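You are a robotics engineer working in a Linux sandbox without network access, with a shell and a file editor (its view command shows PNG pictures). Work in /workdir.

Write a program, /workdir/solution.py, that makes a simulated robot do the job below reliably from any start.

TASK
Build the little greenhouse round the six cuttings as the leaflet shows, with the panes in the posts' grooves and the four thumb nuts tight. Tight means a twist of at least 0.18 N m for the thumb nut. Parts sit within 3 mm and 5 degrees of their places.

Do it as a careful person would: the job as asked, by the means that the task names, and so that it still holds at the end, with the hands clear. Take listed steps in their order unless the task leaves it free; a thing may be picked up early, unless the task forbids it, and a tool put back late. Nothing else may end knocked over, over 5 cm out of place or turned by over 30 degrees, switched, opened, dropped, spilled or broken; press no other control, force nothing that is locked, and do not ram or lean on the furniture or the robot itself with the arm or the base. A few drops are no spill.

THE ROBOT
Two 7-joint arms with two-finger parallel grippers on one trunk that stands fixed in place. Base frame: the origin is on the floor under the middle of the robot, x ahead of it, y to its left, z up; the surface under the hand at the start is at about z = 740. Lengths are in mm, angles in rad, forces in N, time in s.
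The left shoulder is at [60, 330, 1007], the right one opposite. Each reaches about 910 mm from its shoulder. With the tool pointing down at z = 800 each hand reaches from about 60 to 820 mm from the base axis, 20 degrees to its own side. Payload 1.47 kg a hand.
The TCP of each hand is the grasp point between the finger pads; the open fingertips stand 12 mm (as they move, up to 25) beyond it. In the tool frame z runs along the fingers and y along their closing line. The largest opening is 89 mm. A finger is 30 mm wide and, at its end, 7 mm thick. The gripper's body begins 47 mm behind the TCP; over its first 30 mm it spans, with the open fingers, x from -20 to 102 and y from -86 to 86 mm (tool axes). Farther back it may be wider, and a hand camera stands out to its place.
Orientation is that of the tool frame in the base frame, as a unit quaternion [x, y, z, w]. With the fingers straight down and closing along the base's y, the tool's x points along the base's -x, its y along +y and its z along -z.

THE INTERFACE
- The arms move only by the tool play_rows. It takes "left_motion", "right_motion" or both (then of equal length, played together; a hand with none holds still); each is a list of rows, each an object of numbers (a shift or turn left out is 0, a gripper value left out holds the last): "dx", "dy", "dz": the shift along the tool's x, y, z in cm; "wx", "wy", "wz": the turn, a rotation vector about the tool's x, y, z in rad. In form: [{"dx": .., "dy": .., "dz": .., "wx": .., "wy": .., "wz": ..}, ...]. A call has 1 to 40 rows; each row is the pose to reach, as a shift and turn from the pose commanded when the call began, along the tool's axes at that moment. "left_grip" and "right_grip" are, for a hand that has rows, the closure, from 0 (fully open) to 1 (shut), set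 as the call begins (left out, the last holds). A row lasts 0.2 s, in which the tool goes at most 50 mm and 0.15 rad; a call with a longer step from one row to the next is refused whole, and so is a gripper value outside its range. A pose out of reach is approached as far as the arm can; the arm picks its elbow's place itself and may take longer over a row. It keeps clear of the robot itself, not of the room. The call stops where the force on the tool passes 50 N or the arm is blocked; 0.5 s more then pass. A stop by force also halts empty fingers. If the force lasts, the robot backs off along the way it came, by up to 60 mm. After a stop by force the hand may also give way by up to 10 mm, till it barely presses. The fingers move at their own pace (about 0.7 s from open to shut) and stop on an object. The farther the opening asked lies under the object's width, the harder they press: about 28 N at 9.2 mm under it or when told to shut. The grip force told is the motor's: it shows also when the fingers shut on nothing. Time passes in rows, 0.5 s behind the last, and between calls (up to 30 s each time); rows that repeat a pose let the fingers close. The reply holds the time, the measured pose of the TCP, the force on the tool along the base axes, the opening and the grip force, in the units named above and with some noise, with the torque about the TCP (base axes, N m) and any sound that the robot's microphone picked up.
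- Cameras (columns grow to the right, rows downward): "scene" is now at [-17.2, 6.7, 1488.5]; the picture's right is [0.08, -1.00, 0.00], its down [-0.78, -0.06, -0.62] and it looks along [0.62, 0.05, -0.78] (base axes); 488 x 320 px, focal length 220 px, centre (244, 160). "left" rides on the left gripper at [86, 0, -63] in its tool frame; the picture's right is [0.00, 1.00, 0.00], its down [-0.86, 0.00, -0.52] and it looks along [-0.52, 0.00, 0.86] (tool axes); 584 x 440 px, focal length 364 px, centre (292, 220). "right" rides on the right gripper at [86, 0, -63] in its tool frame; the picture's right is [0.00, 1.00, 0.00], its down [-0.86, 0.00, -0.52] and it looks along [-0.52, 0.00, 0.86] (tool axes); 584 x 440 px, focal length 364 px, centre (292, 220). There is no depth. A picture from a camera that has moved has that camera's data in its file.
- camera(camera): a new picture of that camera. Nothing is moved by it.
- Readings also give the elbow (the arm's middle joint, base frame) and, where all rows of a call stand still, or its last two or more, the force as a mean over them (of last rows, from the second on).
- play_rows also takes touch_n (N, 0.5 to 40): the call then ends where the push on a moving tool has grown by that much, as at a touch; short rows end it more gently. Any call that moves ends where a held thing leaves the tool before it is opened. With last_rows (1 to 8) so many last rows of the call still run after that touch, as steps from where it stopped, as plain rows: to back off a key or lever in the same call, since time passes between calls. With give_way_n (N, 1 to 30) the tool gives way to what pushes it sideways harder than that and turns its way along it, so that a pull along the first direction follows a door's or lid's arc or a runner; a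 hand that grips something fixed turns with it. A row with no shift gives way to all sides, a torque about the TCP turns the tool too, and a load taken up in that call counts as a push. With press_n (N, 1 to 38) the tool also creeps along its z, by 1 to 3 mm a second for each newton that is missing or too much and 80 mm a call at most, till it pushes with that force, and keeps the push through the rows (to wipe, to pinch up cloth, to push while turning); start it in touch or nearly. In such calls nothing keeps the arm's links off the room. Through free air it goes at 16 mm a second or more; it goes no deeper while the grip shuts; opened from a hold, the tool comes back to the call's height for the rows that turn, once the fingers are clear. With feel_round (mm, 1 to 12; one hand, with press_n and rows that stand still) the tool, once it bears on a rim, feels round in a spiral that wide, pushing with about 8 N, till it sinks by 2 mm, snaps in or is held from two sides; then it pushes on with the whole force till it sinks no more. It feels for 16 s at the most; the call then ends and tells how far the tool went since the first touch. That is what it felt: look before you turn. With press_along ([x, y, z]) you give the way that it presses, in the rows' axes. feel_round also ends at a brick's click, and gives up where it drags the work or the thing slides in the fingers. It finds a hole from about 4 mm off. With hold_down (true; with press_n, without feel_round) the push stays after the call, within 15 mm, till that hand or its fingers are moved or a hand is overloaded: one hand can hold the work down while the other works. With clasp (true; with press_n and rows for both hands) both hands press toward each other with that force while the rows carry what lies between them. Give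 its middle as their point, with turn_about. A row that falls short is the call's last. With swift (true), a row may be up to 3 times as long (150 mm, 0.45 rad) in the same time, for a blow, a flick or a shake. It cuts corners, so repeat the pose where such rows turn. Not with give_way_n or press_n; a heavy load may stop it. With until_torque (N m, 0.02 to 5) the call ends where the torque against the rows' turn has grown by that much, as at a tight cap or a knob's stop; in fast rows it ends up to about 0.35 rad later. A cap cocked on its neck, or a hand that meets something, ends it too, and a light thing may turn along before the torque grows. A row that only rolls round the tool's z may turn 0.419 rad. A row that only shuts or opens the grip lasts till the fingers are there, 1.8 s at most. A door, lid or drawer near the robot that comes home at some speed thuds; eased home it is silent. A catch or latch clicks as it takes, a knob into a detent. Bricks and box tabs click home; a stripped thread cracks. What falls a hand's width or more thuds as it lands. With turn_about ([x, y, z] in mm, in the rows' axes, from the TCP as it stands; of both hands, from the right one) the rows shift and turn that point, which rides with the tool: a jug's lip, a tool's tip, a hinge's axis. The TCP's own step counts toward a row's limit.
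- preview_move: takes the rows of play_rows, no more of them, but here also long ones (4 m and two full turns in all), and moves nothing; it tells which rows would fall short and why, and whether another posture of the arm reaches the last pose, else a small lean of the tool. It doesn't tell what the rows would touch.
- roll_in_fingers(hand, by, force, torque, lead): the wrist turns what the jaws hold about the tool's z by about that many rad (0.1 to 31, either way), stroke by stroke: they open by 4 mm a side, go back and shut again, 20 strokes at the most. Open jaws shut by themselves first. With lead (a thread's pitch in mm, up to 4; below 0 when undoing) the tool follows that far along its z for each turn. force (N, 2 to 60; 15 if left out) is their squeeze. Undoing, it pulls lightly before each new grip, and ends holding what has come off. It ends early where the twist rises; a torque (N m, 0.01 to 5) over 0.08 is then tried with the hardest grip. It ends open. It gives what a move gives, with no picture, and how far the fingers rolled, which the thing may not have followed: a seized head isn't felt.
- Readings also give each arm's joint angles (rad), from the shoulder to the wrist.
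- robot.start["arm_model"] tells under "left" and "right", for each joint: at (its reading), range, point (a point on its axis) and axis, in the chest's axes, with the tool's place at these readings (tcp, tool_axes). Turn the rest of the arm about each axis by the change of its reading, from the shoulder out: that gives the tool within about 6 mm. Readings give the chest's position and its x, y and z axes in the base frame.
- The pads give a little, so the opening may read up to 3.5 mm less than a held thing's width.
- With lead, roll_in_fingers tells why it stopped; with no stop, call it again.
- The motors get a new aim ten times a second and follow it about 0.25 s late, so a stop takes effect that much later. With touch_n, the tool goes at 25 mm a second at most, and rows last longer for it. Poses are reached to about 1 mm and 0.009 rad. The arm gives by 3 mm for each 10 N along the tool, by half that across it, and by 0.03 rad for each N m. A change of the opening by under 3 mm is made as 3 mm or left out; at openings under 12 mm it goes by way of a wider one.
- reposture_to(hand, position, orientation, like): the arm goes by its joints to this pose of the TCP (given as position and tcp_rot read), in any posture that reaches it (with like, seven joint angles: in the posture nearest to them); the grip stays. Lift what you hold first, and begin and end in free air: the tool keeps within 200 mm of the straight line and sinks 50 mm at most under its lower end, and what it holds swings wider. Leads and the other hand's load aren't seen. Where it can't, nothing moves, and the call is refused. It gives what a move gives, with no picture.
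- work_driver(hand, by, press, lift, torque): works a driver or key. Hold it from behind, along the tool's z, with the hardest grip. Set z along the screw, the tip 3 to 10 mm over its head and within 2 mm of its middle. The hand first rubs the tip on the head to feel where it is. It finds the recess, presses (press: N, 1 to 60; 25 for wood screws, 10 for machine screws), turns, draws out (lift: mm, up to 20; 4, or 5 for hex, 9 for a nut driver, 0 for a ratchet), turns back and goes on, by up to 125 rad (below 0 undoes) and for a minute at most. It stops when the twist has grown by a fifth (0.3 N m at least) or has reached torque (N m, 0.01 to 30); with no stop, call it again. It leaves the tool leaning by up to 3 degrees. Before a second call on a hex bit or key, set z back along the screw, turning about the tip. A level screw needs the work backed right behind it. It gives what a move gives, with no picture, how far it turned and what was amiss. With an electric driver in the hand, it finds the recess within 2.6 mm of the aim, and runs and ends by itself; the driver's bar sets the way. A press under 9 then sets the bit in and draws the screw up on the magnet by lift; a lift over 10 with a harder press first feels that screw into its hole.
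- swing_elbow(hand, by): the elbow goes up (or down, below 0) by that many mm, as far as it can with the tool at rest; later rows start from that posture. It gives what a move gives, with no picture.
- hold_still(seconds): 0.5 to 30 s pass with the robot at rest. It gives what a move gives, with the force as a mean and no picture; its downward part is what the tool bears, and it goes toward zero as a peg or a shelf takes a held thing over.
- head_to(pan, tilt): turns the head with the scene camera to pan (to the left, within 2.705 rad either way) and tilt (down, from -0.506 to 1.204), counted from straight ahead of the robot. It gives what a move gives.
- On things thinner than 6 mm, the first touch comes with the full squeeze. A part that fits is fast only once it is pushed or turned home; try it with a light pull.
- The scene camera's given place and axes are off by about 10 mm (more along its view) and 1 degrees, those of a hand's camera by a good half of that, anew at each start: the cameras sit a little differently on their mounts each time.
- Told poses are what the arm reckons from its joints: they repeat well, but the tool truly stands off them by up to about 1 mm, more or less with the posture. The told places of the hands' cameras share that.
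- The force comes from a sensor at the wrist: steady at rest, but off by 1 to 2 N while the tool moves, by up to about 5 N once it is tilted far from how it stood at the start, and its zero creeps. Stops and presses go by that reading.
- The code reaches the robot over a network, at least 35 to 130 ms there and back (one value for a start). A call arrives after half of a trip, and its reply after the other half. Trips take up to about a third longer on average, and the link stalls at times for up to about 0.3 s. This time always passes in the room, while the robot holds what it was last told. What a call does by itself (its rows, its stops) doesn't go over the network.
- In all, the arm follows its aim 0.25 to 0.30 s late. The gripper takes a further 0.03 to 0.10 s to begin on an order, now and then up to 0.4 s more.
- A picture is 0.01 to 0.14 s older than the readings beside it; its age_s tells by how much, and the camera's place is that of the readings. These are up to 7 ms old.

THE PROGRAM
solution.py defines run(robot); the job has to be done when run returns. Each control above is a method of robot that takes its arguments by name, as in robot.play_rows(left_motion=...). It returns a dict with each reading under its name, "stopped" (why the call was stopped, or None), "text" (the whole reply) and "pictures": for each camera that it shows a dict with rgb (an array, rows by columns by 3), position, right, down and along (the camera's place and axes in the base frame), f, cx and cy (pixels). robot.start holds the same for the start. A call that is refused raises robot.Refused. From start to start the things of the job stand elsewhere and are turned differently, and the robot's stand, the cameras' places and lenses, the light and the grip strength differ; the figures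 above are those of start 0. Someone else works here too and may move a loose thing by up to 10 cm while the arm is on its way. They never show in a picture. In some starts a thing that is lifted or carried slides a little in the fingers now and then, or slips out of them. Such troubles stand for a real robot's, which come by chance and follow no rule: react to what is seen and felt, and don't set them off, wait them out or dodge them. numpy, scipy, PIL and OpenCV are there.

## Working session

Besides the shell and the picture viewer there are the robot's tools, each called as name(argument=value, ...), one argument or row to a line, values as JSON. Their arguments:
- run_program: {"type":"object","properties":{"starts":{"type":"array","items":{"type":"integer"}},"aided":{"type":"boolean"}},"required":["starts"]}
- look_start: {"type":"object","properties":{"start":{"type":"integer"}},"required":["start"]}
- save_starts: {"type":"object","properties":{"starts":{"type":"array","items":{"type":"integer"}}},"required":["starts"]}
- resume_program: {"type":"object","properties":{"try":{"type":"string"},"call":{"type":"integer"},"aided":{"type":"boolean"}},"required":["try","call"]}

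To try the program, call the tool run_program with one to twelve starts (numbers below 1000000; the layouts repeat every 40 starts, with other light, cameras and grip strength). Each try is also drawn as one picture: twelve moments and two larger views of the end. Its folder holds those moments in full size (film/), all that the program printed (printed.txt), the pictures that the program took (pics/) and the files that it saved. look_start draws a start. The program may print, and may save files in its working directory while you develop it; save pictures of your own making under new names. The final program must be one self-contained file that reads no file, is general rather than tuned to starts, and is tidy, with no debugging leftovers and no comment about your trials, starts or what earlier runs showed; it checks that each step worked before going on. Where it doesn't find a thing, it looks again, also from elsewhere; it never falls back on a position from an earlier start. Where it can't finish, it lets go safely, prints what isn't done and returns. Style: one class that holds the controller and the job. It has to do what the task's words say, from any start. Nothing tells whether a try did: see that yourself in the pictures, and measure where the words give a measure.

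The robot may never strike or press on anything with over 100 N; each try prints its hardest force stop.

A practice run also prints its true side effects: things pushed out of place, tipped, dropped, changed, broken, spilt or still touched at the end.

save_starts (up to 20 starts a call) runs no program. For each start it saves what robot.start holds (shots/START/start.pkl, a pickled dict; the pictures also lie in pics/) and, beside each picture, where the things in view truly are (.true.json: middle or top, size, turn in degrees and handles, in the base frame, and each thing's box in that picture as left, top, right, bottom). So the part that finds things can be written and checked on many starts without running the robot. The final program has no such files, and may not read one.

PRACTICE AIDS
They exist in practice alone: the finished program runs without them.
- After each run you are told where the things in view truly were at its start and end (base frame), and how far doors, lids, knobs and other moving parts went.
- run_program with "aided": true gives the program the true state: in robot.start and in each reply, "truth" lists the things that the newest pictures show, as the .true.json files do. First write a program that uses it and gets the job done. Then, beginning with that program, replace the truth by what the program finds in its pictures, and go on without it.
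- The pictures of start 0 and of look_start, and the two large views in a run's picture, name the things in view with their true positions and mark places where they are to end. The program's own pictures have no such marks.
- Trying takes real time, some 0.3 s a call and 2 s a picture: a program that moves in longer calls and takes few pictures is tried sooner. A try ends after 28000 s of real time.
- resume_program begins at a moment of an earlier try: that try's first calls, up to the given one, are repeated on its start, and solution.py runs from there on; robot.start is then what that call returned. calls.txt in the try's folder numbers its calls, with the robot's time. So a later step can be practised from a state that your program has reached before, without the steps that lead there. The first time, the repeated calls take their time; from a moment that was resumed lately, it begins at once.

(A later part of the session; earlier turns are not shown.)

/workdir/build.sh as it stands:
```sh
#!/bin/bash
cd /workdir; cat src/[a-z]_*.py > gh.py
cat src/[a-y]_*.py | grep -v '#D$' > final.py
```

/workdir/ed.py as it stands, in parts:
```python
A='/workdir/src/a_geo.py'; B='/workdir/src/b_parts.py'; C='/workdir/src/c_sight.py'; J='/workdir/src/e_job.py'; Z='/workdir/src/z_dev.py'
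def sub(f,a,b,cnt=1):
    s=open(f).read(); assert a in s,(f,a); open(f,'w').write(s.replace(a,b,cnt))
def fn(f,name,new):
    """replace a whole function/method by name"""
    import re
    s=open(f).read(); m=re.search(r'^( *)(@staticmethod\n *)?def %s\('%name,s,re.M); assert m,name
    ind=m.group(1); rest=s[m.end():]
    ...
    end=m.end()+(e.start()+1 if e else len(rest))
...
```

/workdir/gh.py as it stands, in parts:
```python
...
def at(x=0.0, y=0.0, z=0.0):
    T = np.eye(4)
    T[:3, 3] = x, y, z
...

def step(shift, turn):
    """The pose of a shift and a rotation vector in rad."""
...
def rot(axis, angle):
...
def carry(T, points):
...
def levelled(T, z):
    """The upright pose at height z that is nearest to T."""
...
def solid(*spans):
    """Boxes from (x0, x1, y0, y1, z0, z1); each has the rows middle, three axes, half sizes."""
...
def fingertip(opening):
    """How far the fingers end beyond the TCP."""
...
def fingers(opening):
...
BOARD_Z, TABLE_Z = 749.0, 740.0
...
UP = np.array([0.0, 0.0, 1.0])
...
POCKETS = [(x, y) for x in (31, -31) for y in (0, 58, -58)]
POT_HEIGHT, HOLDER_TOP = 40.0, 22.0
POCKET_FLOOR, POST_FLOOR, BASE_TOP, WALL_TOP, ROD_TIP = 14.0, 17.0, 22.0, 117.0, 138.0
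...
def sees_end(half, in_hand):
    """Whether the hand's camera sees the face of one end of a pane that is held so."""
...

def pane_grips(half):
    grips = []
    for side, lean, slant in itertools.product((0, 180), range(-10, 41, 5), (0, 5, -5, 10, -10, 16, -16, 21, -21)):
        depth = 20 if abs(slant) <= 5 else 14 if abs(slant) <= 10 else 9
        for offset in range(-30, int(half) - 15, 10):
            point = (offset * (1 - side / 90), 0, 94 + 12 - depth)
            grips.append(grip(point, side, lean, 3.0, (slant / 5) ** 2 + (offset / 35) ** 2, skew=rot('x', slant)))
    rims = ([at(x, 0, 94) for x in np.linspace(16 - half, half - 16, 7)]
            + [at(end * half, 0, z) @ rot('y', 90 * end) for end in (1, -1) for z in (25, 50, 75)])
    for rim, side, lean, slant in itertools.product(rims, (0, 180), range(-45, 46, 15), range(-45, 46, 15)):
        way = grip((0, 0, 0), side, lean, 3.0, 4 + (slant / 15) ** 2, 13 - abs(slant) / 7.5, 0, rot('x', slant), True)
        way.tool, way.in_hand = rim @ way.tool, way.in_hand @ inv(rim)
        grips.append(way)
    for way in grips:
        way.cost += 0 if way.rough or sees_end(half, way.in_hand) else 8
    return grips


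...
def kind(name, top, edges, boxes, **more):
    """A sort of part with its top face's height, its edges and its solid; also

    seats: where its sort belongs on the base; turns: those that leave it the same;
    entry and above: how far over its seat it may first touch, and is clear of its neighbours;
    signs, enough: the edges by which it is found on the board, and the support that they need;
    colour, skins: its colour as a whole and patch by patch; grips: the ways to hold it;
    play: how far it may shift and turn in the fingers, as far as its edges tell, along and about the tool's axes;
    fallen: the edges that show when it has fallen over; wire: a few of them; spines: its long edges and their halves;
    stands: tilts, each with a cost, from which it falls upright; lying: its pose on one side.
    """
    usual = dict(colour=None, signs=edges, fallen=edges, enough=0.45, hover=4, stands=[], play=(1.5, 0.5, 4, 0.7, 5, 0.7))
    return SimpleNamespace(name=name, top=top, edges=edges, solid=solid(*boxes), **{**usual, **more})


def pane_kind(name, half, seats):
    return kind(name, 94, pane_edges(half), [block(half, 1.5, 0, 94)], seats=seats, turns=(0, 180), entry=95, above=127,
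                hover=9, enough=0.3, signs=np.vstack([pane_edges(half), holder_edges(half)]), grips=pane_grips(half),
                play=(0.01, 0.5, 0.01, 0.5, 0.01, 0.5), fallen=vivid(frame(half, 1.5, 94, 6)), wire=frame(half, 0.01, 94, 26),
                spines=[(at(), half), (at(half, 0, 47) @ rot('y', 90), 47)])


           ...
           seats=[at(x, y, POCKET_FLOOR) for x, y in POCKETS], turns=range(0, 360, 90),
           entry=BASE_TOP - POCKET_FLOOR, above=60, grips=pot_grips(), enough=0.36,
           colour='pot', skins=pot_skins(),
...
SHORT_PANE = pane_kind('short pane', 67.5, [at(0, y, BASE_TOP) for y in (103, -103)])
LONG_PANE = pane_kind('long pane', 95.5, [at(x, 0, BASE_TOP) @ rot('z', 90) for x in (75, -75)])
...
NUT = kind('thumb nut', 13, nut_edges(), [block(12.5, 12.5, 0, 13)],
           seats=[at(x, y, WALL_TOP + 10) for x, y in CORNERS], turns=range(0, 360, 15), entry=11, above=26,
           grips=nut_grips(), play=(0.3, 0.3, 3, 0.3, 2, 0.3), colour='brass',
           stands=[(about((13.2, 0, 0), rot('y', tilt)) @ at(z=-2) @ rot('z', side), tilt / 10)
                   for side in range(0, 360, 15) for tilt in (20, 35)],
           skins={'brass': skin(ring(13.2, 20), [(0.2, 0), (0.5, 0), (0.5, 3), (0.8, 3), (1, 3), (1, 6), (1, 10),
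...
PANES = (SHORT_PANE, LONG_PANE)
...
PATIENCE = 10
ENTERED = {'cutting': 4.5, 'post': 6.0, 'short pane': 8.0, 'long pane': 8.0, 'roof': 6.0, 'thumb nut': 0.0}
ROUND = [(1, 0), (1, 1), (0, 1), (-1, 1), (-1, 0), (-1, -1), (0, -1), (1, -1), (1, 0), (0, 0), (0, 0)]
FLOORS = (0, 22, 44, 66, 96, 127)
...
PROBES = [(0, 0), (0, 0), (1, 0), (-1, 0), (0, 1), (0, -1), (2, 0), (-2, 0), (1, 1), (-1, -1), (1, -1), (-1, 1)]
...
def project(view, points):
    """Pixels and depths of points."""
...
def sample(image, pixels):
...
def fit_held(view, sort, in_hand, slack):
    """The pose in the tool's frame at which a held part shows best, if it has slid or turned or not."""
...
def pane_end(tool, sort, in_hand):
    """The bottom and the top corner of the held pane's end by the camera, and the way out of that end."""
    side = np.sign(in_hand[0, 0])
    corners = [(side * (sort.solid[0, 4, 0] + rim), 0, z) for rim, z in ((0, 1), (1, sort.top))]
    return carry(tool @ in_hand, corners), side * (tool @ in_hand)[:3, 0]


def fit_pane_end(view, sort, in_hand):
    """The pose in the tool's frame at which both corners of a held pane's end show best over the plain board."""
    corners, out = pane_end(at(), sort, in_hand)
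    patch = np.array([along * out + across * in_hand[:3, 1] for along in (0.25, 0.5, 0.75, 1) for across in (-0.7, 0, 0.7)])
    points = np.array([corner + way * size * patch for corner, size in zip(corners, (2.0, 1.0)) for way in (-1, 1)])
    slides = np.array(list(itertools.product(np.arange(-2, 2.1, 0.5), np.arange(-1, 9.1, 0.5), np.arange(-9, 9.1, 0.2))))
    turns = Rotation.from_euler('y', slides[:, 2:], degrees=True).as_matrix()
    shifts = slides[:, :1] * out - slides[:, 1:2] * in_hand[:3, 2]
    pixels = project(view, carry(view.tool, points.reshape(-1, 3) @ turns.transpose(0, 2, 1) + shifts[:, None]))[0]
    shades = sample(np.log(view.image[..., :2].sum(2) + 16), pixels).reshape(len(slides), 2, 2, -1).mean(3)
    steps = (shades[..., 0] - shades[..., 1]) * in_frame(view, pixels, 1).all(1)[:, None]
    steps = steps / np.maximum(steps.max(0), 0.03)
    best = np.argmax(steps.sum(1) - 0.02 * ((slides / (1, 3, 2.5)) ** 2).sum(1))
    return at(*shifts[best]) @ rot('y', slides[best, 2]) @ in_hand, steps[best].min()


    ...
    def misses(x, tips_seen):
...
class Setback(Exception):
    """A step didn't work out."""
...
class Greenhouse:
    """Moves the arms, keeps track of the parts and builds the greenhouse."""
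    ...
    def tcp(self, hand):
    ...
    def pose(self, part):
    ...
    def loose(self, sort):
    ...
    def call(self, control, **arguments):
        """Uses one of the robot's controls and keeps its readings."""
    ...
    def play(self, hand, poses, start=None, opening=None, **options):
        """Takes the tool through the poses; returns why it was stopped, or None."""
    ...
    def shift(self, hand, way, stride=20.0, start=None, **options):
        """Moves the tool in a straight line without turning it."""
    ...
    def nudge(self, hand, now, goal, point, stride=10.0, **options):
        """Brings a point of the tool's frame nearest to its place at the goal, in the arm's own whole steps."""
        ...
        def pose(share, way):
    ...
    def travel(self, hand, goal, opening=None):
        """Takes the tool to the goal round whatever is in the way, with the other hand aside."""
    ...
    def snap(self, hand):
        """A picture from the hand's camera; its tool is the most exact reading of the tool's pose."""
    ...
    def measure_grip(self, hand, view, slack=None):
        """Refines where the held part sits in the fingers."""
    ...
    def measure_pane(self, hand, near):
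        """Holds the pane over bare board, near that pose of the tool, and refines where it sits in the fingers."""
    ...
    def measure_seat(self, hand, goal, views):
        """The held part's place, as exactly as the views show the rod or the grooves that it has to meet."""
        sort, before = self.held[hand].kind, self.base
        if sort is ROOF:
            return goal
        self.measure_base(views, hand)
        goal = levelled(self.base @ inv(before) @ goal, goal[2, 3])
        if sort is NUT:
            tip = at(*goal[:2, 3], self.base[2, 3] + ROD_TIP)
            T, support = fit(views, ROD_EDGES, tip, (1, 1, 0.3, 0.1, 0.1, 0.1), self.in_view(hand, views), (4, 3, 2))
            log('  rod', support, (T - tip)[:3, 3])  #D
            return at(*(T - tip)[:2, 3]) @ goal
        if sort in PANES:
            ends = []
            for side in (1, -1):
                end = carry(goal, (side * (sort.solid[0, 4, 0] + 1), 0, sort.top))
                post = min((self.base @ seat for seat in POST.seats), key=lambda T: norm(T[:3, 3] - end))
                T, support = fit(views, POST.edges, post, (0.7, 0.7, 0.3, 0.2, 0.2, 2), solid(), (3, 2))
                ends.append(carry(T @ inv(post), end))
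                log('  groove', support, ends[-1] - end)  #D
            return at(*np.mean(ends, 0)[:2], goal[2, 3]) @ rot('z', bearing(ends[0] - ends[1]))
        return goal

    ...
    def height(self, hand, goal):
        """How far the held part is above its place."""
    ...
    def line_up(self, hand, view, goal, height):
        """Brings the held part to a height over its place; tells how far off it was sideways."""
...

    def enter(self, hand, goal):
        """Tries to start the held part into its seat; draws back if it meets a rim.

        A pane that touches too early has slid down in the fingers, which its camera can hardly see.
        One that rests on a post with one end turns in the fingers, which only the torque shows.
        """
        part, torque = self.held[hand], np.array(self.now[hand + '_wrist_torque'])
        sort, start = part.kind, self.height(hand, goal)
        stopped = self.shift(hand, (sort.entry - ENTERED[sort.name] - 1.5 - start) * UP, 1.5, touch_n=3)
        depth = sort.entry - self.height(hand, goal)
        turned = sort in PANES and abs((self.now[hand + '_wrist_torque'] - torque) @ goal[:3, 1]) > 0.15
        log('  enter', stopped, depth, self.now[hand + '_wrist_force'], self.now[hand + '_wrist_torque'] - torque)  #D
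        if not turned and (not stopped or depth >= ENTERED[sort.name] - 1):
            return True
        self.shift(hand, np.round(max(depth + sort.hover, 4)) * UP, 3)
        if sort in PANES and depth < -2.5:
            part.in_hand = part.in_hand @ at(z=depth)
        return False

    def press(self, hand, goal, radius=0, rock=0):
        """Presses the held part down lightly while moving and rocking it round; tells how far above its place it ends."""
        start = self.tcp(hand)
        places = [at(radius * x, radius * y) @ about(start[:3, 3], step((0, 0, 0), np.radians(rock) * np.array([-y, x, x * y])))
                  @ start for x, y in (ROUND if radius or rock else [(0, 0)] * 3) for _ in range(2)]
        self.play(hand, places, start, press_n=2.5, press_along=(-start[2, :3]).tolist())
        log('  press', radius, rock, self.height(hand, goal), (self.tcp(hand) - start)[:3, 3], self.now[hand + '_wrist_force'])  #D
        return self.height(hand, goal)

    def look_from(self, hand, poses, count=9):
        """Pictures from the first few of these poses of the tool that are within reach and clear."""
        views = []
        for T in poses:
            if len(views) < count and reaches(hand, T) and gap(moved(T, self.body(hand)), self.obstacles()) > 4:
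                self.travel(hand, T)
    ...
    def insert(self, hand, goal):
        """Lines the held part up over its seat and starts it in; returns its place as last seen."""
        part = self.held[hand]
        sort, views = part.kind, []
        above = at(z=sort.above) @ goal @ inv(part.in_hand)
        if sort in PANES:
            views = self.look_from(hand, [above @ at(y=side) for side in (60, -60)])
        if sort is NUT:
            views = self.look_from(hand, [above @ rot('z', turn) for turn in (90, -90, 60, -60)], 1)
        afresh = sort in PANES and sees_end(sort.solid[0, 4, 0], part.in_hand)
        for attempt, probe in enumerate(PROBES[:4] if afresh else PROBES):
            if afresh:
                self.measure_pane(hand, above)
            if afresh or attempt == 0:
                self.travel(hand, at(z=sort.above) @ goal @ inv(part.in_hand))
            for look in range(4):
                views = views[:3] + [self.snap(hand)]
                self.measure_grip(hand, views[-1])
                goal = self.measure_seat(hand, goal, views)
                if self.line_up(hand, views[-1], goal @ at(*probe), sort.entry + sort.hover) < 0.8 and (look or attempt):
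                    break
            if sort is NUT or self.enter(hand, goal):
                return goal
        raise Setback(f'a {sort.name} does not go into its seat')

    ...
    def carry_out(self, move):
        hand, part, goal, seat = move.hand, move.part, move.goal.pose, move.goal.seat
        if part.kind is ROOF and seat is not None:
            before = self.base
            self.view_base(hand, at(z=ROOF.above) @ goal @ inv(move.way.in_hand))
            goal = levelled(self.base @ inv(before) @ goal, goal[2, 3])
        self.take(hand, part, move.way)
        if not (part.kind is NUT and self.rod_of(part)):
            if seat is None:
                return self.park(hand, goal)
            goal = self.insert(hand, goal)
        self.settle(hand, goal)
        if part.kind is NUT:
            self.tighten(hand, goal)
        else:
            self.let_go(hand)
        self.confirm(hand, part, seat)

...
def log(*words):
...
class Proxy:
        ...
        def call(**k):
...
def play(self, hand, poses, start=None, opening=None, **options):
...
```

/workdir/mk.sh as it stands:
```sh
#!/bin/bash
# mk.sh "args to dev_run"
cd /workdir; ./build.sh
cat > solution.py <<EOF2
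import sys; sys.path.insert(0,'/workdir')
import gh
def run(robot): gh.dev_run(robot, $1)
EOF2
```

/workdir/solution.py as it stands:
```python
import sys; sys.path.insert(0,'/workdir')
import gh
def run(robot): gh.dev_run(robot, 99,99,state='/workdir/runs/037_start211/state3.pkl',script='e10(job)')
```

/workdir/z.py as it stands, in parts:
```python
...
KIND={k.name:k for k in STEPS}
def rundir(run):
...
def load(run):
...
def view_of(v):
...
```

View /workdir/v/a.png

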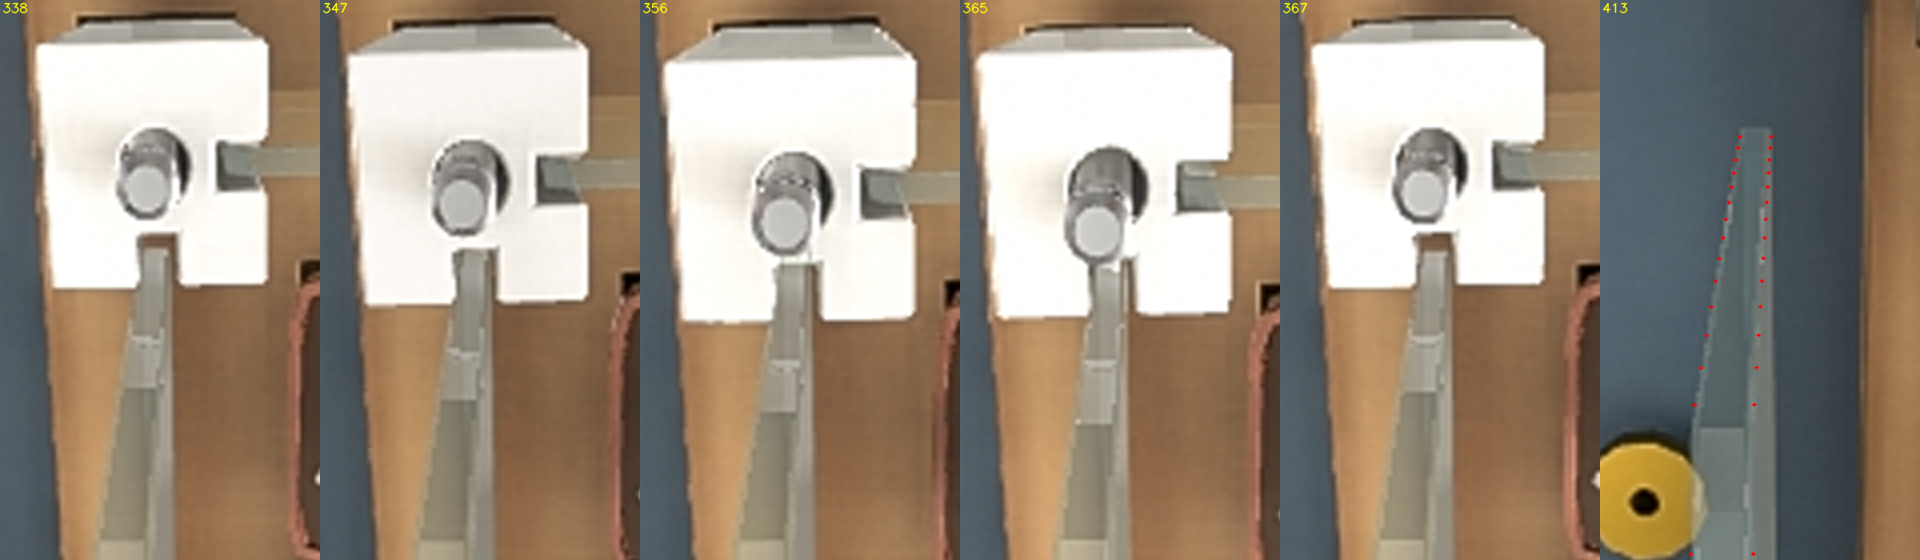

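```bash
cd /workdir && for f in runs/02[4-9]*/log.txt runs/03[0-7]*/log.txt; do awk -v f=$f '/ move /{k=$4" "$5; l=$9; e=""; n=0} / end /{e=$0; n++; sub(/.* end /,"",e)} / press 0 0 /&&k~/pane/&&e!=""&&n==1{print substr(f,6,12), k, l, e, "| final", $6; e=""}' $f; done | sed 's/ pane//; s/_start/:/' | cut -c1-100 | tail -50
```

```text
027:120 short 0 0.96658874 [0. -0. 0.5] 0.20 | final -0.06
027:120 short -10 0.9086538 [-1.65 -0. -0.72] 1.00 | final 1.42
027:120 long 0 0.9676694 [-0. 0. -0.5] -0.20 | final 0.77
027:120 long -10 0.9479221 [1.16 0. 0.81] -1.40 | final -0.02
027:121 short 0 0.7729505 [-0.5 0. 3.] 0.40 | final -2.67
027:121 short -10 0.8784519 [0.49 0. -0.09] -0.80 | final 0.36
027:122 short 0 0.97222286 [-0. 0. 5.] -0.00 | final 0.27
027:122 short -10 0.7603692 [0.26 0. 1.48] 0.40 | final 0.23
027:122 long -5 0.9397071 [-0.41 -0.01 1.04] -0.40 | final -1.71
027:148 short 0 0.96872175 [0. -0. 0.5] -0.00 | final -0.45
027:148 short 15 0.9849755 [-0.74 0. 0.84] -0.00 | final -0.96
027:148 long 0 0.97096425 [0. -0. 0.5] -0.20 | final 0.37
027:148 long -5 0.9747129 [-0.54 -0. -0.45] 5.00 | final 5.65
032:163 short 0 0.9628802 [0. 0. -0.5] -0.00 | final 0.62
032:163 short 15 0.97192764 [-1.93 0. -0.52] 0.40 | final 0.29
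032:163 long -5 0.41868773 [-0.95 -0. 0.59] -3.20 | final 0.45
032:164 short 0 0.9892658 [-0.5 -0. 3.] 0.20 | final -3.47
032:166 short 0 0.9944651 [-0.5 -0.01 2.] -0.00 | final -2.26
032:166 long 5 0.9299246 [0.09 -0. -1.] -0.00 | final 1.04
035:163 short 0 0.884278 [2. 0. 5.5] -8.80 | final 79.84
035:163 short 0 0.96011883 [0. 0. 0.] -0.00 | final 0.45
035:163 short 20 0.31567374 [1.37 -0. 2.09] -2.40 | final -2.29
035:163 long -5 0.20211162 [-0.95 0. 0.59] 6.40 | final 0.25
037:211 short 0 0 -40 0 0 0.848679 [-0.5 -0. 2.] 0.20 | final -2.33
037:211 short -10 0 40 -100 0 0.8704249 [-2.14 -0. -0.64] 0.60 | final 1.08
037:211 long 0 -40 0 0 0 0.9258992 [-0.5 -0.01 2.5] -0.00 | final -2.62
037:211 long -10 40 -60 -50 0 0.8468841 [-0.15 -0. 2.06] -0.60 | final -1.50
```

```bash
cd /workdir && cat > p3.py <<'E'
from ed import *
fn(J,'enter','''    def enter(self, hand, goal):
        """Tries to start the held part into its seat; draws back if it meets a rim."""
        sort, start = self.held[hand].kind, self.height(hand, goal)
        stopped = self.shift(hand, (sort.entry - sort.entered - 1.5 - start) * UP, 1.5, touch_n=3)
        depth = sort.entry - self.height(hand, goal)
        log('  enter', stopped, depth, self.now[hand + '_wrist_force'])  #D
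        if not stopped or depth >= sort.entered - 1:
            return True
        self.shift(hand, np.round(max(depth + sort.hover, 4)) * UP, 3)
        return False

    def feel_in(self, hand, goal):
        """Lowers a pane into its grooves step by step, and moves it about where it rests on a post; draws back if in vain.

        A firm push on one end would turn the pane in the fingers.
        """
        part, sweeps = self.held[hand], [(0, 2), (1, 2), (2, 3)]
        free = self.call('hold_still', seconds=0.5)[hand + '_wrist_force'][2]
        while self.height(hand, goal) > part.kind.entry - part.kind.entered:
            start = self.tcp(hand)
            log('   feel', part.kind.entry - self.height(hand, goal), self.now[hand + '_wrist_force'][2] - free, (inv(goal) @ start @ part.in_hand)[:2, 3], self.now[hand + '_wrist_torque'])  #D
            if self.now[hand + '_wrist_force'][2] - free < 1.1:
                self.play(hand, [at(z=-2) @ start] * 4)
            elif sweeps:
                ways = np.repeat(ROUND * np.array(sweeps.pop(0)), 2, axis=0) @ goal[:2, :2].T
                self.play(hand, [at(*np.round(way), -1) @ start for way in ways])
            else:
                part.in_hand = part.in_hand @ at(z=min(0, part.kind.entry - self.height(hand, goal)))
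                self.shift(hand, 15 * UP, 3)
                return False
        log('  enter', len(sweeps))  #D
        return True
''')
sub(J,'''            if sort is NUT or self.enter(hand, goal):''','''            if sort is NUT or (self.feel_in if sort in PANES else self.enter)(hand, goal):''')
sub(J,'''        for attempt, probe in enumerate(PROBES[:4] if afresh else PROBES):''','''        for attempt, probe in enumerate(PROBES[:4] if sort in PANES else PROBES):''')
sub(B,'''ENTERED = {'cutting': 4.5, 'post': 6.0, 'short pane': 8.0, 'long pane': 8.0, 'roof': 6.0, 'thumb nut': 0.0}
''','')
sub(B,'''    entry and above: how far over its seat it may first touch, and is clear of its neighbours;''','''    entry and above: how far over its seat it may first touch, and is clear of its neighbours;
    hover and entered: how far over its entry it is lined up, and how far under it it has surely gone in;''')
sub(B,'''enough=0.45, hover=4, stands=[]''','''enough=0.45, hover=4, entered=6, stands=[]''')
sub(B,'''                hover=9, enough=0.3,''','''                hover=9, entered=7, enough=0.3,''')
sub(B,'''entry=BASE_TOP - POCKET_FLOOR, above=60,''','''entry=BASE_TOP - POCKET_FLOOR, above=60, entered=4.5,''')
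sub(C,'''np.arange(-2, 2.1, 0.5), np.arange(-1, 9.1, 0.5)''','''np.arange(-3.5, 3.6, 0.5), np.arange(-1, 9.1, 0.5)''')
sub(C,'''- 0.02 * ((slides / (1, 3, 2.5)) ** 2).sum(1))''','''- 0.02 * ((slides / (1.3, 4, 2.5)) ** 2).sum(1) - 0.2 * (slides[:, 1] > 1))''')
E
python3 p3.py; cat >> exp.py <<'E'

def e11(job):
    job.now = job.robot.start
    h = 'right'; job.opening[h] = 0
    part = min(job.loose(LONG_PANE), key=lambda p: p.pose[0, 3]); job.held[h] = part; part.width = 3
    part.in_hand = at(-30, 0, 0) @ at(z=99.3) @ rot('x', 180)
    home = job.tcp(h); goal = at(z=-95 - 13) @ home @ part.in_hand
    log(goal)
    for dx, dy in ((0, 0), (-1, 0), (3, 0), (-2, 0), (1, 2), (1, -2), (1, -3), (4, 1), (1, 3)):
        job.nudge(h, job.tcp(h), at(dx, dy) @ home, np.zeros(3))
        ok = job.feel_in(h, goal)
        log('RESULT', dx, dy, ok)
        job.nudge(h, job.tcp(h), at(z=home[2, 3] - job.tcp(h)[2, 3]) @ job.tcp(h), np.zeros(3))
        job.snap(h)
E
./mk.sh "99,99,state='/workdir/runs/037_start211/state3.pkl',script='e11(job)'"
```

```text
(no output)
```

resume_program(
  try="036_start211",
  call=374,
)

```text
start 211: the program ran to its end; ended at 867 s after 137 calls; force stops 0; side effects: gh pane1 is still touched; picture: runs/040_start211/film.png
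truly, at the start (base frame, mm): cocoon cutting middle [475.0, 132.0, 791.0], turned -165.0 degrees; cocoon cutting middle [450.0, -213.0, 791.0], turned 174.0 degrees; cocoon cutting middle [455.0, -325.0, 791.0], turned 90.0 degrees; cocoon cutting middle [426.0, -84.0, 791.0], turned -178.0 degrees; cocoon cutting middle [557.0, -196.0, 791.0], turned 172.0 degrees; cocoon cutting middle [579.0, -341.0, 791.0], turned 2.0 degrees; corner post middle [480.0, 470.0, 799.0], turned 0.0 degrees; corner post middle [480.0, 408.0, 799.0], turned -180.0 degrees; corner post middle [480.0, 346.0, 799.0], turned -90.0 degrees; corner post middle [480.0, 284.0, 799.0], turned 90.0 degrees; long pane middle [735.0, -235.0, 796.0], turned -90.0 degrees; long pane middle [690.0, -235.0, 796.0], turned -90.0 degrees; short pane middle [645.0, -235.0, 796.0], turned -90.0 degrees; short pane middle [600.0, -235.0, 796.0], turned -90.0 degrees; greenhouse roof middle [645.0, 365.0, 765.0], turned -90.0 degrees; thumb nut middle [459.0, 217.0, 755.0], turned -172.0 degrees
truly, at the end (base frame, mm): cocoon cutting middle [567.0, 123.0, 805.0], turned -90.0 degrees; cocoon cutting middle [567.0, 7.0, 805.0], turned -90.0 degrees; cocoon cutting middle [631.0, 66.0, 805.0], turned 90.0 degrees; cocoon cutting middle [631.0, 8.0, 805.0], turned -90.0 degrees; cocoon cutting middle [568.0, 66.0, 805.0], turned -91.0 degrees; cocoon cutting middle [631.0, 123.0, 805.0], turned 90.0 degrees; corner post middle [524.0, -38.0, 816.0], turned 1.0 degrees; corner post middle [675.0, 167.0, 816.0], turned -180.0 degrees; corner post middle [525.0, 168.0, 816.0], turned -89.0 degrees; corner post middle [674.0, -39.0, 816.0], turned 90.0 degrees; long pane middle [735.0, -235.0, 796.0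], turned -90.0 degrees; long pane middle [524.0, 69.0, 926.0], turned -91.0 degrees; short pane middle [601.0, 168.0, 818.0], turned 0.0 degrees; short pane middle [598.0, -38.0, 818.0], turned 179.0 degrees; greenhouse roof middle [645.0, 365.0, 765.0], turned -90.0 degrees; thumb nut middle [459.0, 217.0, 755.0], turned -172.0 degrees
ok
calls 474
```

```bash
cd /workdir && awk '/feel/{if($5>0.6) printf "%s/%s ",$4,$5; next} {print}' runs/040_start211/log.txt | cut -c1-200; cat /tmp/s1.txt | tail -21 | cut -c1-150
```

```text
337 622s [[0.02 -1. -0.01 522.59]
 [1. 0.02 -0.01 66.64]
 [0.01 -0.01 1. 770.25]
 [0. 0. 0. 1.]]
0.36/1.10 0.60/2.70 1.62/3.40 1.77/4.20 349 649s RESULT 0 0 False
0.00/0.70 0.96/3.40 1.46/4.00 1.76/4.70 2.22/5.20 365 680s RESULT -1 0 False
-0.12/3.10 0.08/3.90 0.42/4.60 0.98/5.40 380 709s RESULT 3 0 False
0.40/2.60 0.78/3.70 0.98/4.50 1.40/6.10 395 738s RESULT -2 0 False
0.88/3.10 1.12/3.90 1.32/4.10 1.94/5.20 411 769s RESULT 1 2 False
426 787s  enter 3
426 787s RESULT 1 -2 True
441 806s  enter 3
441 806s RESULT 1 -3 True
1.44/3.90 1.78/4.30 2.12/5.50 2.64/6.00 457 837s RESULT 4 1 False
-5.81/2.40 1.22/1.40 1.46/3.00 2.42/3.40 472 866s RESULT 1 3 False
19 (615,115) drag30 c*10r-60:9 Sr0:1 Sl-10~5:5 Lr0:2 Lr20:11 Rl0:1 n*0r0:3 n*0r0:3 47s
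20 (565,-85) c*0r-10:2 pr20:3 Sr0:1 Sr0:1 Lr-5:2 Lr-5:2 Rl0:1 37s
21 (665,15) drag45 Sr0:1 Sr15:2 Lr0:2 Lr-10~5:8 Rl0:1 32s
22 (565,115) c*0r20~12:6 Sr0:1 Sl15:3 Lr0:2 Lr-10:4 Rl0:1 35s
23 (565,-35) c*10r-55:9 n*0r0:3 Sr0:1 Sr0:1 Lr-5:2 Lr0:2 Rl0:1 n*0r0:3 46s
24 (715,65) drag115 c*0r-5:6 c*0r-15:8 Sr0:1 Sr-10:4 Lr-5~5:4 Lr20~16:22 Rl15:3 n*0r20:10 n*0r5:4 32s
25 (615,-85) drag25 n*0r0:4 pr-30:5 Sr0:1 Sr0:1 Lr-5:2 Lr0:2 Rl0:1 n*0r-10:6 39s
26 (565,115) c*0r-15:4 n*0r0:3 Sr0:1 Sl15:3 Lr0:2 Lr-10:4 Rl0:1 n*0r0:4 40s
27 (715,-35) n*0r0:3 drag100 c*0r-50:9 Sr0:1 Sr5:1 Lr0~5:3 Lr-5~16:14 Rl10:2 n*0r5:5 47s
28 (565,65) c_r-80:14 c*0l35:8 Sr0:1 Sr15:2 Lr0:2 Lr-5:3 Rl0:1 n*19l-45:30 62s
29 (665,-35) drag50 c*0r35~22:16 Sr0:1 Sr5:1 Lr-5:2 Lr-5~5:4 Rl0:1 n*0l0:7 39s
30 (615,-35) c*10r-55:9 n*0l0:3 n*0r0:3 n*0r0:3 Sr0:1 Sr5:1 Lr-5:2 Lr-5:2 Rl0:1 n*0r0:3 53s
31 (565,15) n*0r0:3 Sr0:1 Sr5:1 Lr-5:2 Lr-5:3 Rl0:1 37s
32 (565,-35) n*0r0:3 Sr0:1 Sr0:1 Lr-5:2 Lr0:2 Rl-5:1 39s
33 (565,15) c*0r-15:4 c*0r-10:3 n*0r0:3 Sr0:1 Sr5:1 Lr-5:2 Lr-5:3 Rl0:1 42s
34 (615,115) n*0l0:4 drag30 n*0r0:4 Sr0:1 Sl-10~5:5 Lr0:2 Lr20:11 Rl0:1 n*0r0:3 42s
35 (665,65) drag65 c*0r-20:3 c*0r20:9 n*0l0:3 Sr0:1 Sr-10:4 Lr0:2 Lr-10~5:8 Rl0:1 36s
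36 (565,65) c_r-80:13 c*0l35:8 c_r-80:14 c*0l35:8 Sr0:1 Sr15:2 Lr0:2 Lr-5:3 Rl0:1 82s
37 (665,65) drag65 c*0r-55:11 c_r-80:16 c*0l-50:11 n*0r5:5 n*0l0:6 Sr0:1 Sr-10:4 Lr0:2 Lr-10~5:8 Rl-5:2 n*0l0:4 72s
38 (565,-35) Sr0:1 Sr0:1 Lr-5:2 Lr0:2 Rl0:1 n*0r0:3 35s
39 (715,-85) drag125 c*10r-50:8 Sr0:1 Sr0:1 Lr-5~5:4 Lr0~16:13 Rl0:1 n*0r0:4 38s
```

```bash
cd /workdir && awk '/feel/{if($5>0.6 || ++k%6==0) print $4,$5,$6,$7,$8,$9,$10; next} /RESULT/{print}' runs/040_start211/log.txt | cut -c1-100 | head -48
```

```text
-2.80 -0.20 [0.95 -0.94] [0.08, 0.03, 0.02]
0.36 1.10 [1.47 -0.67] [0.01, 0.03, 0.02]
0.60 2.70 [1.61 -0.55] [-0.05, 0.01, 0.04]
1.62 3.40 [1.51 -0.44] [-0.1, 0.05, 0.03]
1.77 4.20 [1.98 -1.01] [-0.11, -0.03, 0.05]
349 649s RESULT 0 0 False
-5.80 0.30 [0.53 1.03] [-0.03, -0.05, 0.03]
0.00 0.70 [0.68 1.07] [0.03, 0.02, 0.01]
0.96 3.40 [1.02 1.16] [-0.11, 0.0, 0.03]
1.46 4.00 [1.31 1.47] [-0.19, 0.01, 0.02]
1.76 4.70 [1.7 1.78] [-0.19, -0.03, 0.04]
2.22 5.20 [1.87 1.43] [-0.02, 0.0, 0.01]
365 680s RESULT -1 0 False
-6.08 0.00 [1.23 -2.71] [0.0, -0.02, 0.02]
-0.12 3.10 [1.96 -3.39] [0.17, 0.06, 0.03]
0.08 3.90 [1.96 -3.51] [0.19, 0.0, 0.02]
0.42 4.60 [2.19 -3.34] [0.23, -0.03, 0.0]
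0.98 5.40 [3.17 -3.91] [0.34, 0.01, 0.02]
380 709s RESULT 3 0 False
-9.18 0.40 [1.16 1.87] [0.01, 0.03, 0.02]
0.40 2.60 [1.86 1.9] [0.08, 0.04, 0.02]
0.78 3.70 [2.13 2.] [0.16, 0.0, 0.01]
0.98 4.50 [2.53 2.01] [0.22, -0.01, 0.0]
1.40 6.10 [3.35 1.99] [0.27, 0.06, 0.03]
395 738s RESULT -2 0 False
-11.42 0.20 [2.42 -2.1] [0.03, -0.01, 0.02]
0.38 0.50 [2.73 -2.32] [0.06, 0.03, 0.02]
0.88 3.10 [3.53 -2.55] [0.14, 0.03, 0.03]
1.12 3.90 [3.27 -2.51] [0.24, 0.01, 0.03]
1.32 4.10 [3.37 -2.71] [0.23, 0.02, 0.01]
1.94 5.20 [4.1 -3.44] [0.26, -0.02, 0.0]
411 769s RESULT 1 2 False
-3.68 0.10 [-0.81 -1.59] [-0.01, -0.02, 0.03]
426 787s RESULT 1 -2 True
-12.68 0.00 [-1.84 -1.46] [-0.01, 0.06, 0.01]
-1.68 0.00 [-1.83 -1.8] [0.02, 0.02, 0.02]
441 806s RESULT 1 -3 True
-10.88 0.30 [2.43 -5.05] [0.0, 0.02, 0.01]
0.32 0.40 [2.34 -5.59] [0.01, 0.01, 0.01]
1.44 3.90 [2.76 -5.78] [0.1, 0.05, 0.02]
1.78 4.30 [2.79 -5.58] [0.22, -0.01, 0.01]
2.12 5.50 [3.03 -5.7] [0.26, 0.01, 0.01]
2.64 6.00 [3.96 -6.03] [0.36, -0.03, 0.0]
457 837s RESULT 4 1 False
-5.81 2.40 [2.29 -1.96] [-0.13, 0.12, 0.08]
-2.51 -0.30 [2.56 -1.84] [-0.15, -0.09, -0.03]
1.22 1.40 [2.74 -1.57] [-0.01, -0.09, -0.06]
1.46 3.00 [3.09 -2.] [0.04, -0.12, -0.08]
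```

```bash
cd /workdir && cat > t23.py <<'E'
from z import *
import re
ims=[]
for run in ('27:120','27:121','27:122','27:148','32:163','32:166','37'):
    V=load(run); L=open(rundir(run)+'/log.txt').read().split('\n'); first=False
    for l in L:
        if ' move ' in l: first=True; mv=l.split()
        if ' end ' in l and first:
            first=False; n=int(l.split()[0]); v=V[n]; w=view_of(v); sort=KIND[v['held'][0]]; ih=v['held'][1]
            ih=fit_held(w,sort,ih,sort.play)[0]
            side=np.sign(ih[0,0]); half=sort.solid[0,4,0]; T=w.tool@ih; eye=carry(inv(T),w.pose[:3,3])
            # profile over angle, shown as x offset at the bottom and at the top
            def prof(z,xs):
                P=np.array([[(side*(half+x),y,z) for y in (-.7,0,.7)] for x in xs]); return sample(np.log(w.image[...,:2].sum(2)+16),project(w,carry(T,P))[0]).mean(1)
            xs=np.arange(-6,6,.1); out=[]
            for z in (4,90):
                p=prof(z,xs); d=p[:-4]-p[4:]; pk=[k for k in range(1,len(d)-1) if d[k]>d[k-1] and d[k]>=d[k+1] and d[k]>0.35*d.max()]
                out.append(' '.join('%.1f(%.2f)'%(xs[k+2],d[k]) for k in pk))
            print(run,sort.name[0],mv[8],'slope %.2f %.2f'%((abs(eye[0])-half)/(eye[2]-4),(abs(eye[0])-half)/(eye[2]-90)),'| bottom',out[0],'| top',out[1])
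E
python3 t23.py
```

```text
27:120 s 0 slope 0.08 0.20 | bottom 0.7(0.32) | top 0.3(0.26)
27:120 s -10 slope 0.48 1.35 | bottom 0.5(0.10) 0.8(0.09) | top -1.3(0.05)
27:120 l 0 slope 0.11 0.25 | bottom -0.0(0.27) 0.2(0.26) | top -4.1(0.10) -0.1(0.25)
27:120 l -10 slope 0.48 1.37 | bottom 1.2(0.25) | top -1.6(0.11)
27:121 s 0 slope 0.09 0.19 | bottom -1.6(0.05) 0.8(0.13) | top 0.2(0.30)
27:121 s -10 slope 0.25 0.64 | bottom 0.2(0.19) | top -0.7(0.17)
27:121 l -5 slope 0.15 0.35 | bottom -2.7(0.03) -0.2(0.05) | top 4.5(0.14)
27:122 s 0 slope 0.15 0.31 | bottom 1.5(0.26) | top 1.3(0.31)
27:122 s -10 slope 0.52 1.22 | bottom 2.7(0.36) | top -2.5(0.11)
27:122 l -5 slope 0.21 0.47 | bottom -2.2(0.11) 0.1(0.13) | top -5.2(0.11) -0.6(0.17)
27:148 s 0 slope 0.14 0.30 | bottom 0.4(0.19) | top -0.1(0.23)
27:148 s 15 slope 0.10 0.19 | bottom 0.2(0.08) | top -0.0(0.10)
27:148 l 0 slope 0.15 0.33 | bottom 0.5(0.13) | top -0.1(0.13)
27:148 l -5 slope 0.20 0.45 | bottom 5.5(0.04) | top -4.5(0.12)
32:163 s 0 slope 0.12 0.26 | bottom 0.1(0.33) | top -0.1(0.17)
32:163 s 15 slope 0.09 0.17 | bottom -0.8(0.41) | top -1.7(0.12) 3.9(0.07) 4.7(0.10) 5.5(0.09)
32:163 l -5 slope 0.18 0.41 | bottom -4.8(0.23) 0.5(0.11) | top -4.7(0.14) -0.2(0.07)
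32:166 s 0 slope 0.15 0.32 | bottom 0.2(0.10) | top 0.8(0.23)
32:166 s 0 slope 0.15 0.31 | bottom -2.0(0.04) 0.4(0.10) | top -0.1(0.24)
32:166 l 5 slope 0.11 0.22 | bottom 0.1(0.18) | top -3.9(0.06) -0.1(0.06)
37 s 0 slope 0.14 0.32 | bottom 0.6(0.44) | top -0.2(0.27) 3.8(0.11)
37 s -10 slope 0.52 1.38 | bottom 0.2(0.27) | top -1.4(0.02)
37 l 0 slope 0.16 0.35 | bottom 0.3(0.12) | top -0.1(0.21)
37 l -10 slope 0.47 1.24 | bottom 1.3(0.21) | top -1.4(0.10)
```

```bash
cd /workdir && cat > p4.py <<'E'
from ed import *
fn(J,'feel_in','''    def feel_in(self, hand, goal):
        """Lowers a pane into its grooves in small steps, since a firm push on one end would turn it in the fingers.

        If an end meets its post, the pane is drawn back and that end is told, as 0 or 1.
        """
        part, free = self.held[hand], self.call('hold_still', seconds=0.5)
        while self.height(hand, goal) > part.kind.entry - part.kind.entered:
            self.play(hand, [at(z=-2) @ self.tcp(hand)] * 4)
            force, torque = (np.subtract(self.now[hand + name], free[hand + name]) for name in ('_wrist_force', '_wrist_torque'))
            if force[2] > 1.3:
                torque = 1000 * torque - np.cross(self.tcp(hand)[:3, :3] @ part.in_hand[:3, 3], force)
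                depth = part.kind.entry - self.height(hand, goal)
                log('  enter blocked', depth, force, 'at', -torque @ goal[:3, 1] / force[2])  #D
                self.shift(hand, np.round(max(depth + part.kind.hover, 5)) * UP, 3)
                part.in_hand = part.in_hand @ at(z=min(0, depth + 1))
                return int(torque @ goal[:3, 1] > 0)
        log('  enter free')  #D
        return None
''')
fn(J,'insert','''    def aim(self, hand, goal, views, probe):
        """Lines the held part up just over its seat, off it by the probe; returns the seat as last seen."""
        sort = self.held[hand].kind
        for look in range(4):
            views[3:] = [self.snap(hand)]
            self.measure_grip(hand, views[-1])
            goal = self.measure_seat(hand, goal, views)
            if self.line_up(hand, views[-1], goal @ probe, sort.entry + sort.hover) < 0.8 and look:
                break
        return goal

    def insert(self, hand, goal):
        """Starts the held part into its seat, or brings a nut over its rod; returns the seat as last seen."""
        part = self.held[hand]
        above = at(z=part.kind.above) @ goal @ inv(part.in_hand)
        views = self.look_from(hand, [above @ rot('z', turn) for turn in (90, -90, 60, -60)], int(part.kind is NUT))
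        self.travel(hand, above)
        for probe in PROBES:
            goal = self.aim(hand, goal, views, at(*probe))
            if part.kind is NUT or self.enter(hand, goal):
                return goal
        raise Setback(f'a {part.kind.name} does not go into its seat')

    def insert_pane(self, hand, goal):
        """Starts the held pane into its grooves; each try is aimed where the touches so far leave the best chance."""
        part = self.held[hand]
        half, above = part.kind.solid[0, 4, 0], at(z=part.kind.above) @ goal @ inv(part.in_hand)
        views = self.look_from(hand, [above @ at(y=side) for side in (60, -60)])
        for doubt in (1.2, 1.6, 2.2):
            if sees_end(half, part.in_hand):
                self.measure_pane(hand, above)
            self.travel(hand, at(z=part.kind.above) @ goal @ inv(part.in_hand))
            errors = self.random.normal(0, (doubt, 0.8, 0.8), (5000, 3))
            for _ in range(4):
                along, first, second = max(PANE_PROBES, key=lambda probe: clears(errors + probe).all(0).sum())
                log('  probe', along, first, second, len(errors))  #D
                goal = self.aim(hand, goal, views, step((along, (first + second) / 2, 0), (first - second) / (2 * half) * UP))
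                end = self.feel_in(hand, goal)
                if end is None:
                    return goal
                errors = errors[~clears(errors + self.random.normal((along, first, second), 0.3, errors.shape))[end]]
        raise Setback(f'a {part.kind.name} does not go into its grooves')
''')
sub(J,'''            goal = self.insert(hand, goal)
''','''            goal = self.insert_pane(hand, goal) if part.kind in PANES else self.insert(hand, goal)
''')
sub(B,'''def pane_grips(half):''','''def clears(misses):
    """Whether each end of a pane clears its post, if the pane is off by so much lengthwise, and sideways at each end."""
    along, first, second = misses.T
    return np.array([(along < 1) & (abs(first) < 0.9), (along > -1) & (abs(second) < 0.9)])


def pane_grips(half):''')
open(B,'a').write("PANE_PROBES = list(itertools.product((0, 1.3, -1.3, 2.6, -2.6, 4, -4), (0, 1, -1), (0, 1, -1)))\n")
sub(C,'''    corners = [(side * (sort.solid[0, 4, 0] + rim), 0, z) for rim, z in ((0, 1), (1, sort.top))]''','''    corners = [(side * (sort.solid[0, 4, 0] + 0.2), 0, z) for z in (2.5, sort.top - 2.8)]''')
E
python3 p4.py; cat >> exp.py <<'E'

def e12(job):
    job.now = job.robot.start
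    h = 'right'; job.opening[h] = 0
    for p, seat in zip(job.loose(SHORT_PANE), SHORT_PANE.seats): p.seat = seat
    part = min(job.loose(LONG_PANE), key=lambda p: p.pose[0, 3]); job.held[h] = part; part.width = 3
    nominal = part.in_hand = at(-30, 0, 0) @ at(z=94 + 12 - 20 - 12 + fingertip(3)) @ rot('x', 180)
    goal = levelled(job.base, BOARD_Z) @ LONG_PANE.seats[1]
    real = Greenhouse.measure_pane
    for err in (None, 0, 2, -2, 3.5):
        part.in_hand = nominal @ at(err or 0)
        Greenhouse.measure_pane = real if err is None else lambda *a: None
        log('TRY', err)
        job.insert_pane(h, goal)
        job.shift(h, 20 * UP, 4)
E
./mk.sh "99,99,state='/workdir/runs/037_start211/state3.pkl',script='e12(job)'"
```

```text
(no output)
```

resume_program(
  try="036_start211",
  call=374,
)

```text
start 211: the program ran to its end; ended at 802 s after 166 calls; force stops 0; side effects: gh pane1 is still touched; picture: runs/041_start211/film.png
truly, at the start (base frame, mm): cocoon cutting middle [475.0, 132.0, 791.0], turned -165.0 degrees; cocoon cutting middle [450.0, -213.0, 791.0], turned 174.0 degrees; cocoon cutting middle [455.0, -325.0, 791.0], turned 90.0 degrees; cocoon cutting middle [426.0, -84.0, 791.0], turned -178.0 degrees; cocoon cutting middle [557.0, -196.0, 791.0], turned 172.0 degrees; cocoon cutting middle [579.0, -341.0, 791.0], turned 2.0 degrees; corner post middle [480.0, 470.0, 799.0], turned 0.0 degrees; corner post middle [480.0, 408.0, 799.0], turned -180.0 degrees; corner post middle [480.0, 346.0, 799.0], turned -90.0 degrees; corner post middle [480.0, 284.0, 799.0], turned 90.0 degrees; long pane middle [735.0, -235.0, 796.0], turned -90.0 degrees; long pane middle [690.0, -235.0, 796.0], turned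 -90.0 degrees; short pane middle [645.0, -235.0, 796.0], turned -90.0 degrees; short pane middle [600.0, -235.0, 796.0], turned -90.0 degrees; greenhouse roof middle [645.0, 365.0, 765.0], turned -90.0 degrees; thumb nut middle [459.0, 217.0, 755.0], turned -172.0 degrees
truly, at the end (base frame, mm): cocoon cutting middle [568.0, 123.0, 805.0], turned -90.0 degrees; cocoon cutting middle [567.0, 7.0, 805.0], turned -90.0 degrees; cocoon cutting middle [631.0, 66.0, 805.0], turned 90.0 degrees; cocoon cutting middle [631.0, 8.0, 805.0], turned -90.0 degrees; cocoon cutting middle [568.0, 66.0, 805.0], turned -91.0 degrees; cocoon cutting middle [631.0, 123.0, 805.0], turned 90.0 degrees; corner post middle [524.0, -38.0, 816.0], turned 0.0 degrees; corner post middle [675.0, 167.0, 816.0], turned -180.0 degrees; corner post middle [525.0, 168.0, 816.0], turned -90.0 degrees; corner post middle [674.0, -39.0, 816.0], turned 90.0 degrees; long pane middle [735.0, -235.0, 796.0], turned -90.0 degrees; long pane middle [519.0, 63.0, 921.0], turned -96.0 degrees; short pane middle [601.0, 168.0, 818.0], turned 0.0 degrees; short pane middle [598.0, -38.0, 818.0], turned 179.0 degrees; greenhouse roof middle [645.0, 365.0, 765.0], turned -90.0 degrees; thumb nut middle [459.0, 217.0, 755.0], turned -172.0 degrees
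FAILED Setback('a long pane does not go into its grooves')
calls 503
```

```bash
cd /workdir && grep -E "TRY|enter|probe| end|rror|line|Set" runs/041_start211/log.txt | cut -c1-130;  grep -E " off" runs/041_start211/log.txt | head -8 | cut -c1-130
```

```text
337 622s TRY None
341 624s  end -40 0 0 0 0.98970973 [0. 0. -0.] -0.40
342 626s  probe 0 0 0 5000
356 642s  enter free
357 644s TRY 0
360 647s  probe 0 0 0 5000
371 659s  enter blocked 0.83 [0. 1.1 3.5] at -105.72
372 661s  probe 1.30 0 0 2165
382 671s  enter blocked 0.01 [-0.3 -0.1 1.8] at 85.67
383 672s  probe 0 0 -1 1250
393 683s  enter blocked 0.21 [-0.1 0.1 1.4] at 50.89
394 684s  probe -1.30 0 -1 744
404 695s  enter blocked -0.17 [-0.7 -1. 3.2] at 127.61
407 698s  probe 0 0 0 5000
418 710s  enter blocked -0.36 [0. -0.6 3.3] at 87.13
419 712s  probe -1.30 0 0 2391
429 722s  enter blocked -0.17 [0. 0.1 1.6] at 68.73
430 723s  probe -2.60 0 0 1386
441 735s  enter blocked 0.87 [-0.3 0.4 3.6] at -54.56
442 736s  probe 0 1 0 1022
452 747s  enter blocked -0.27 [0.2 -0.8 3.8] at 91.22
455 750s  probe 0 0 0 5000
465 761s  enter blocked 0.06 [0. 0.5 3.1] at -123.80
466 762s  probe 1.30 0 0 2614
476 773s  enter blocked -1.08 [-0.4 -0.1 2.3] at 93.75
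477 774s  probe -1.30 0 -1 1373
488 786s  enter blocked 1.18 [0.1 0.8 2.5] at -93.94
489 787s  probe -1.30 0 1 1057
502 800s  enter blocked 0.52 [0.1 -0.4 3.] at 80.04
  File "/workdir/gh.py", line 2374, in dev_run
  File "<string>", line 1, in <module>
  File "/workdir/exp.py", line 88, in e12
  File "/workdir/gh.py", line 1880, in insert_pane
    raise Setback(f'a {part.kind.name} does not go into its grooves')
gh.Setback: a long pane does not go into its grooves
343 626s  off [2.35 -1.45 126.19] [-0.05 0.08 0.6]
345 627s  off [0.74 0.14 105.14] [0.04 0.01 0.31]
361 647s  off [0.7 -0.06 126.05] [-0.31 -0.08 0.13]
363 649s  off [-0.48 -0.33 104.73] [0.23 -0.04 0.35]
373 661s  off [-1.06 -0.05 101.76] [0.23 -0.08 0.08]
375 662s  off [-0.1 -0.27 103.6] [0.23 -0.06 0.3]
384 672s  off [1.31 0.48 103.53] [0.28 -0.09 -0.22]
386 674s  off [0.37 -0.77 102.64] [-0.21 -0.13 0.02]
```

```bash
cd /workdir && cat > p5.py <<'E'
from ed import *
sub(J,'''                ends.append(carry(T @ inv(post), end))
''','''                ends.append(min(carry(T, GROOVES), key=lambda groove: norm(groove - end)))
''')
sub(B,'''POT_HEIGHT, HOLDER_TOP''','''GROOVES = [(6.5, 0, 100), (0, 6.5, 100)]
POT_HEIGHT, HOLDER_TOP''')
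E
python3 p5.py; ./build.sh
```

```text
(no output)
```

resume_program(
  try="036_start211",
  call=374,
)

```text
start 211: the program ran to its end; ended at 872 s after 226 calls; force stops 0; side effects: gh pane1 is still touched; picture: runs/042_start211/film.png
truly, at the start (base frame, mm): cocoon cutting middle [475.0, 132.0, 791.0], turned -165.0 degrees; cocoon cutting middle [450.0, -213.0, 791.0], turned 174.0 degrees; cocoon cutting middle [455.0, -325.0, 791.0], turned 90.0 degrees; cocoon cutting middle [426.0, -84.0, 791.0], turned -178.0 degrees; cocoon cutting middle [557.0, -196.0, 791.0], turned 172.0 degrees; cocoon cutting middle [579.0, -341.0, 791.0], turned 2.0 degrees; corner post middle [480.0, 470.0, 799.0], turned 0.0 degrees; corner post middle [480.0, 408.0, 799.0], turned -180.0 degrees; corner post middle [480.0, 346.0, 799.0], turned -90.0 degrees; corner post middle [480.0, 284.0, 799.0], turned 90.0 degrees; long pane middle [735.0, -235.0, 796.0], turned -90.0 degrees; long pane middle [690.0, -235.0, 796.0], turned -90.0 degrees; short pane middle [645.0, -235.0, 796.0], turned -90.0 degrees; short pane middle [600.0, -235.0, 796.0], turned -90.0 degrees; greenhouse roof middle [645.0, 365.0, 765.0], turned -90.0 degrees; thumb nut middle [459.0, 217.0, 755.0], turned -172.0 degrees
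truly, at the end (base frame, mm): cocoon cutting middle [568.0, 123.0, 805.0], turned -90.0 degrees; cocoon cutting middle [567.0, 7.0, 805.0], turned -90.0 degrees; cocoon cutting middle [631.0, 66.0, 805.0], turned 90.0 degrees; cocoon cutting middle [631.0, 8.0, 805.0], turned -90.0 degrees; cocoon cutting middle [568.0, 66.0, 805.0], turned -91.0 degrees; cocoon cutting middle [631.0, 123.0, 805.0], turned 90.0 degrees; corner post middle [524.0, -38.0, 816.0], turned 0.0 degrees; corner post middle [675.0, 167.0, 816.0], turned -180.0 degrees; corner post middle [525.0, 168.0, 816.0], turned -91.0 degrees; corner post middle [674.0, -39.0, 816.0], turned 90.0 degrees; long pane middle [735.0, -235.0, 796.0], turned -90.0 degrees; long pane middle [522.0, 65.0, 920.0], turned -91.0 degrees; short pane middle [601.0, 168.0, 818.0], turned 0.0 degrees; short pane middle [598.0, -38.0, 818.0], turned 179.0 degrees; greenhouse roof middle [645.0, 365.0, 765.0], turned -90.0 degrees; thumb nut middle [459.0, 217.0, 755.0], turned -172.0 degrees
FAILED Setback('a long pane does not go into its grooves')
calls 563
```

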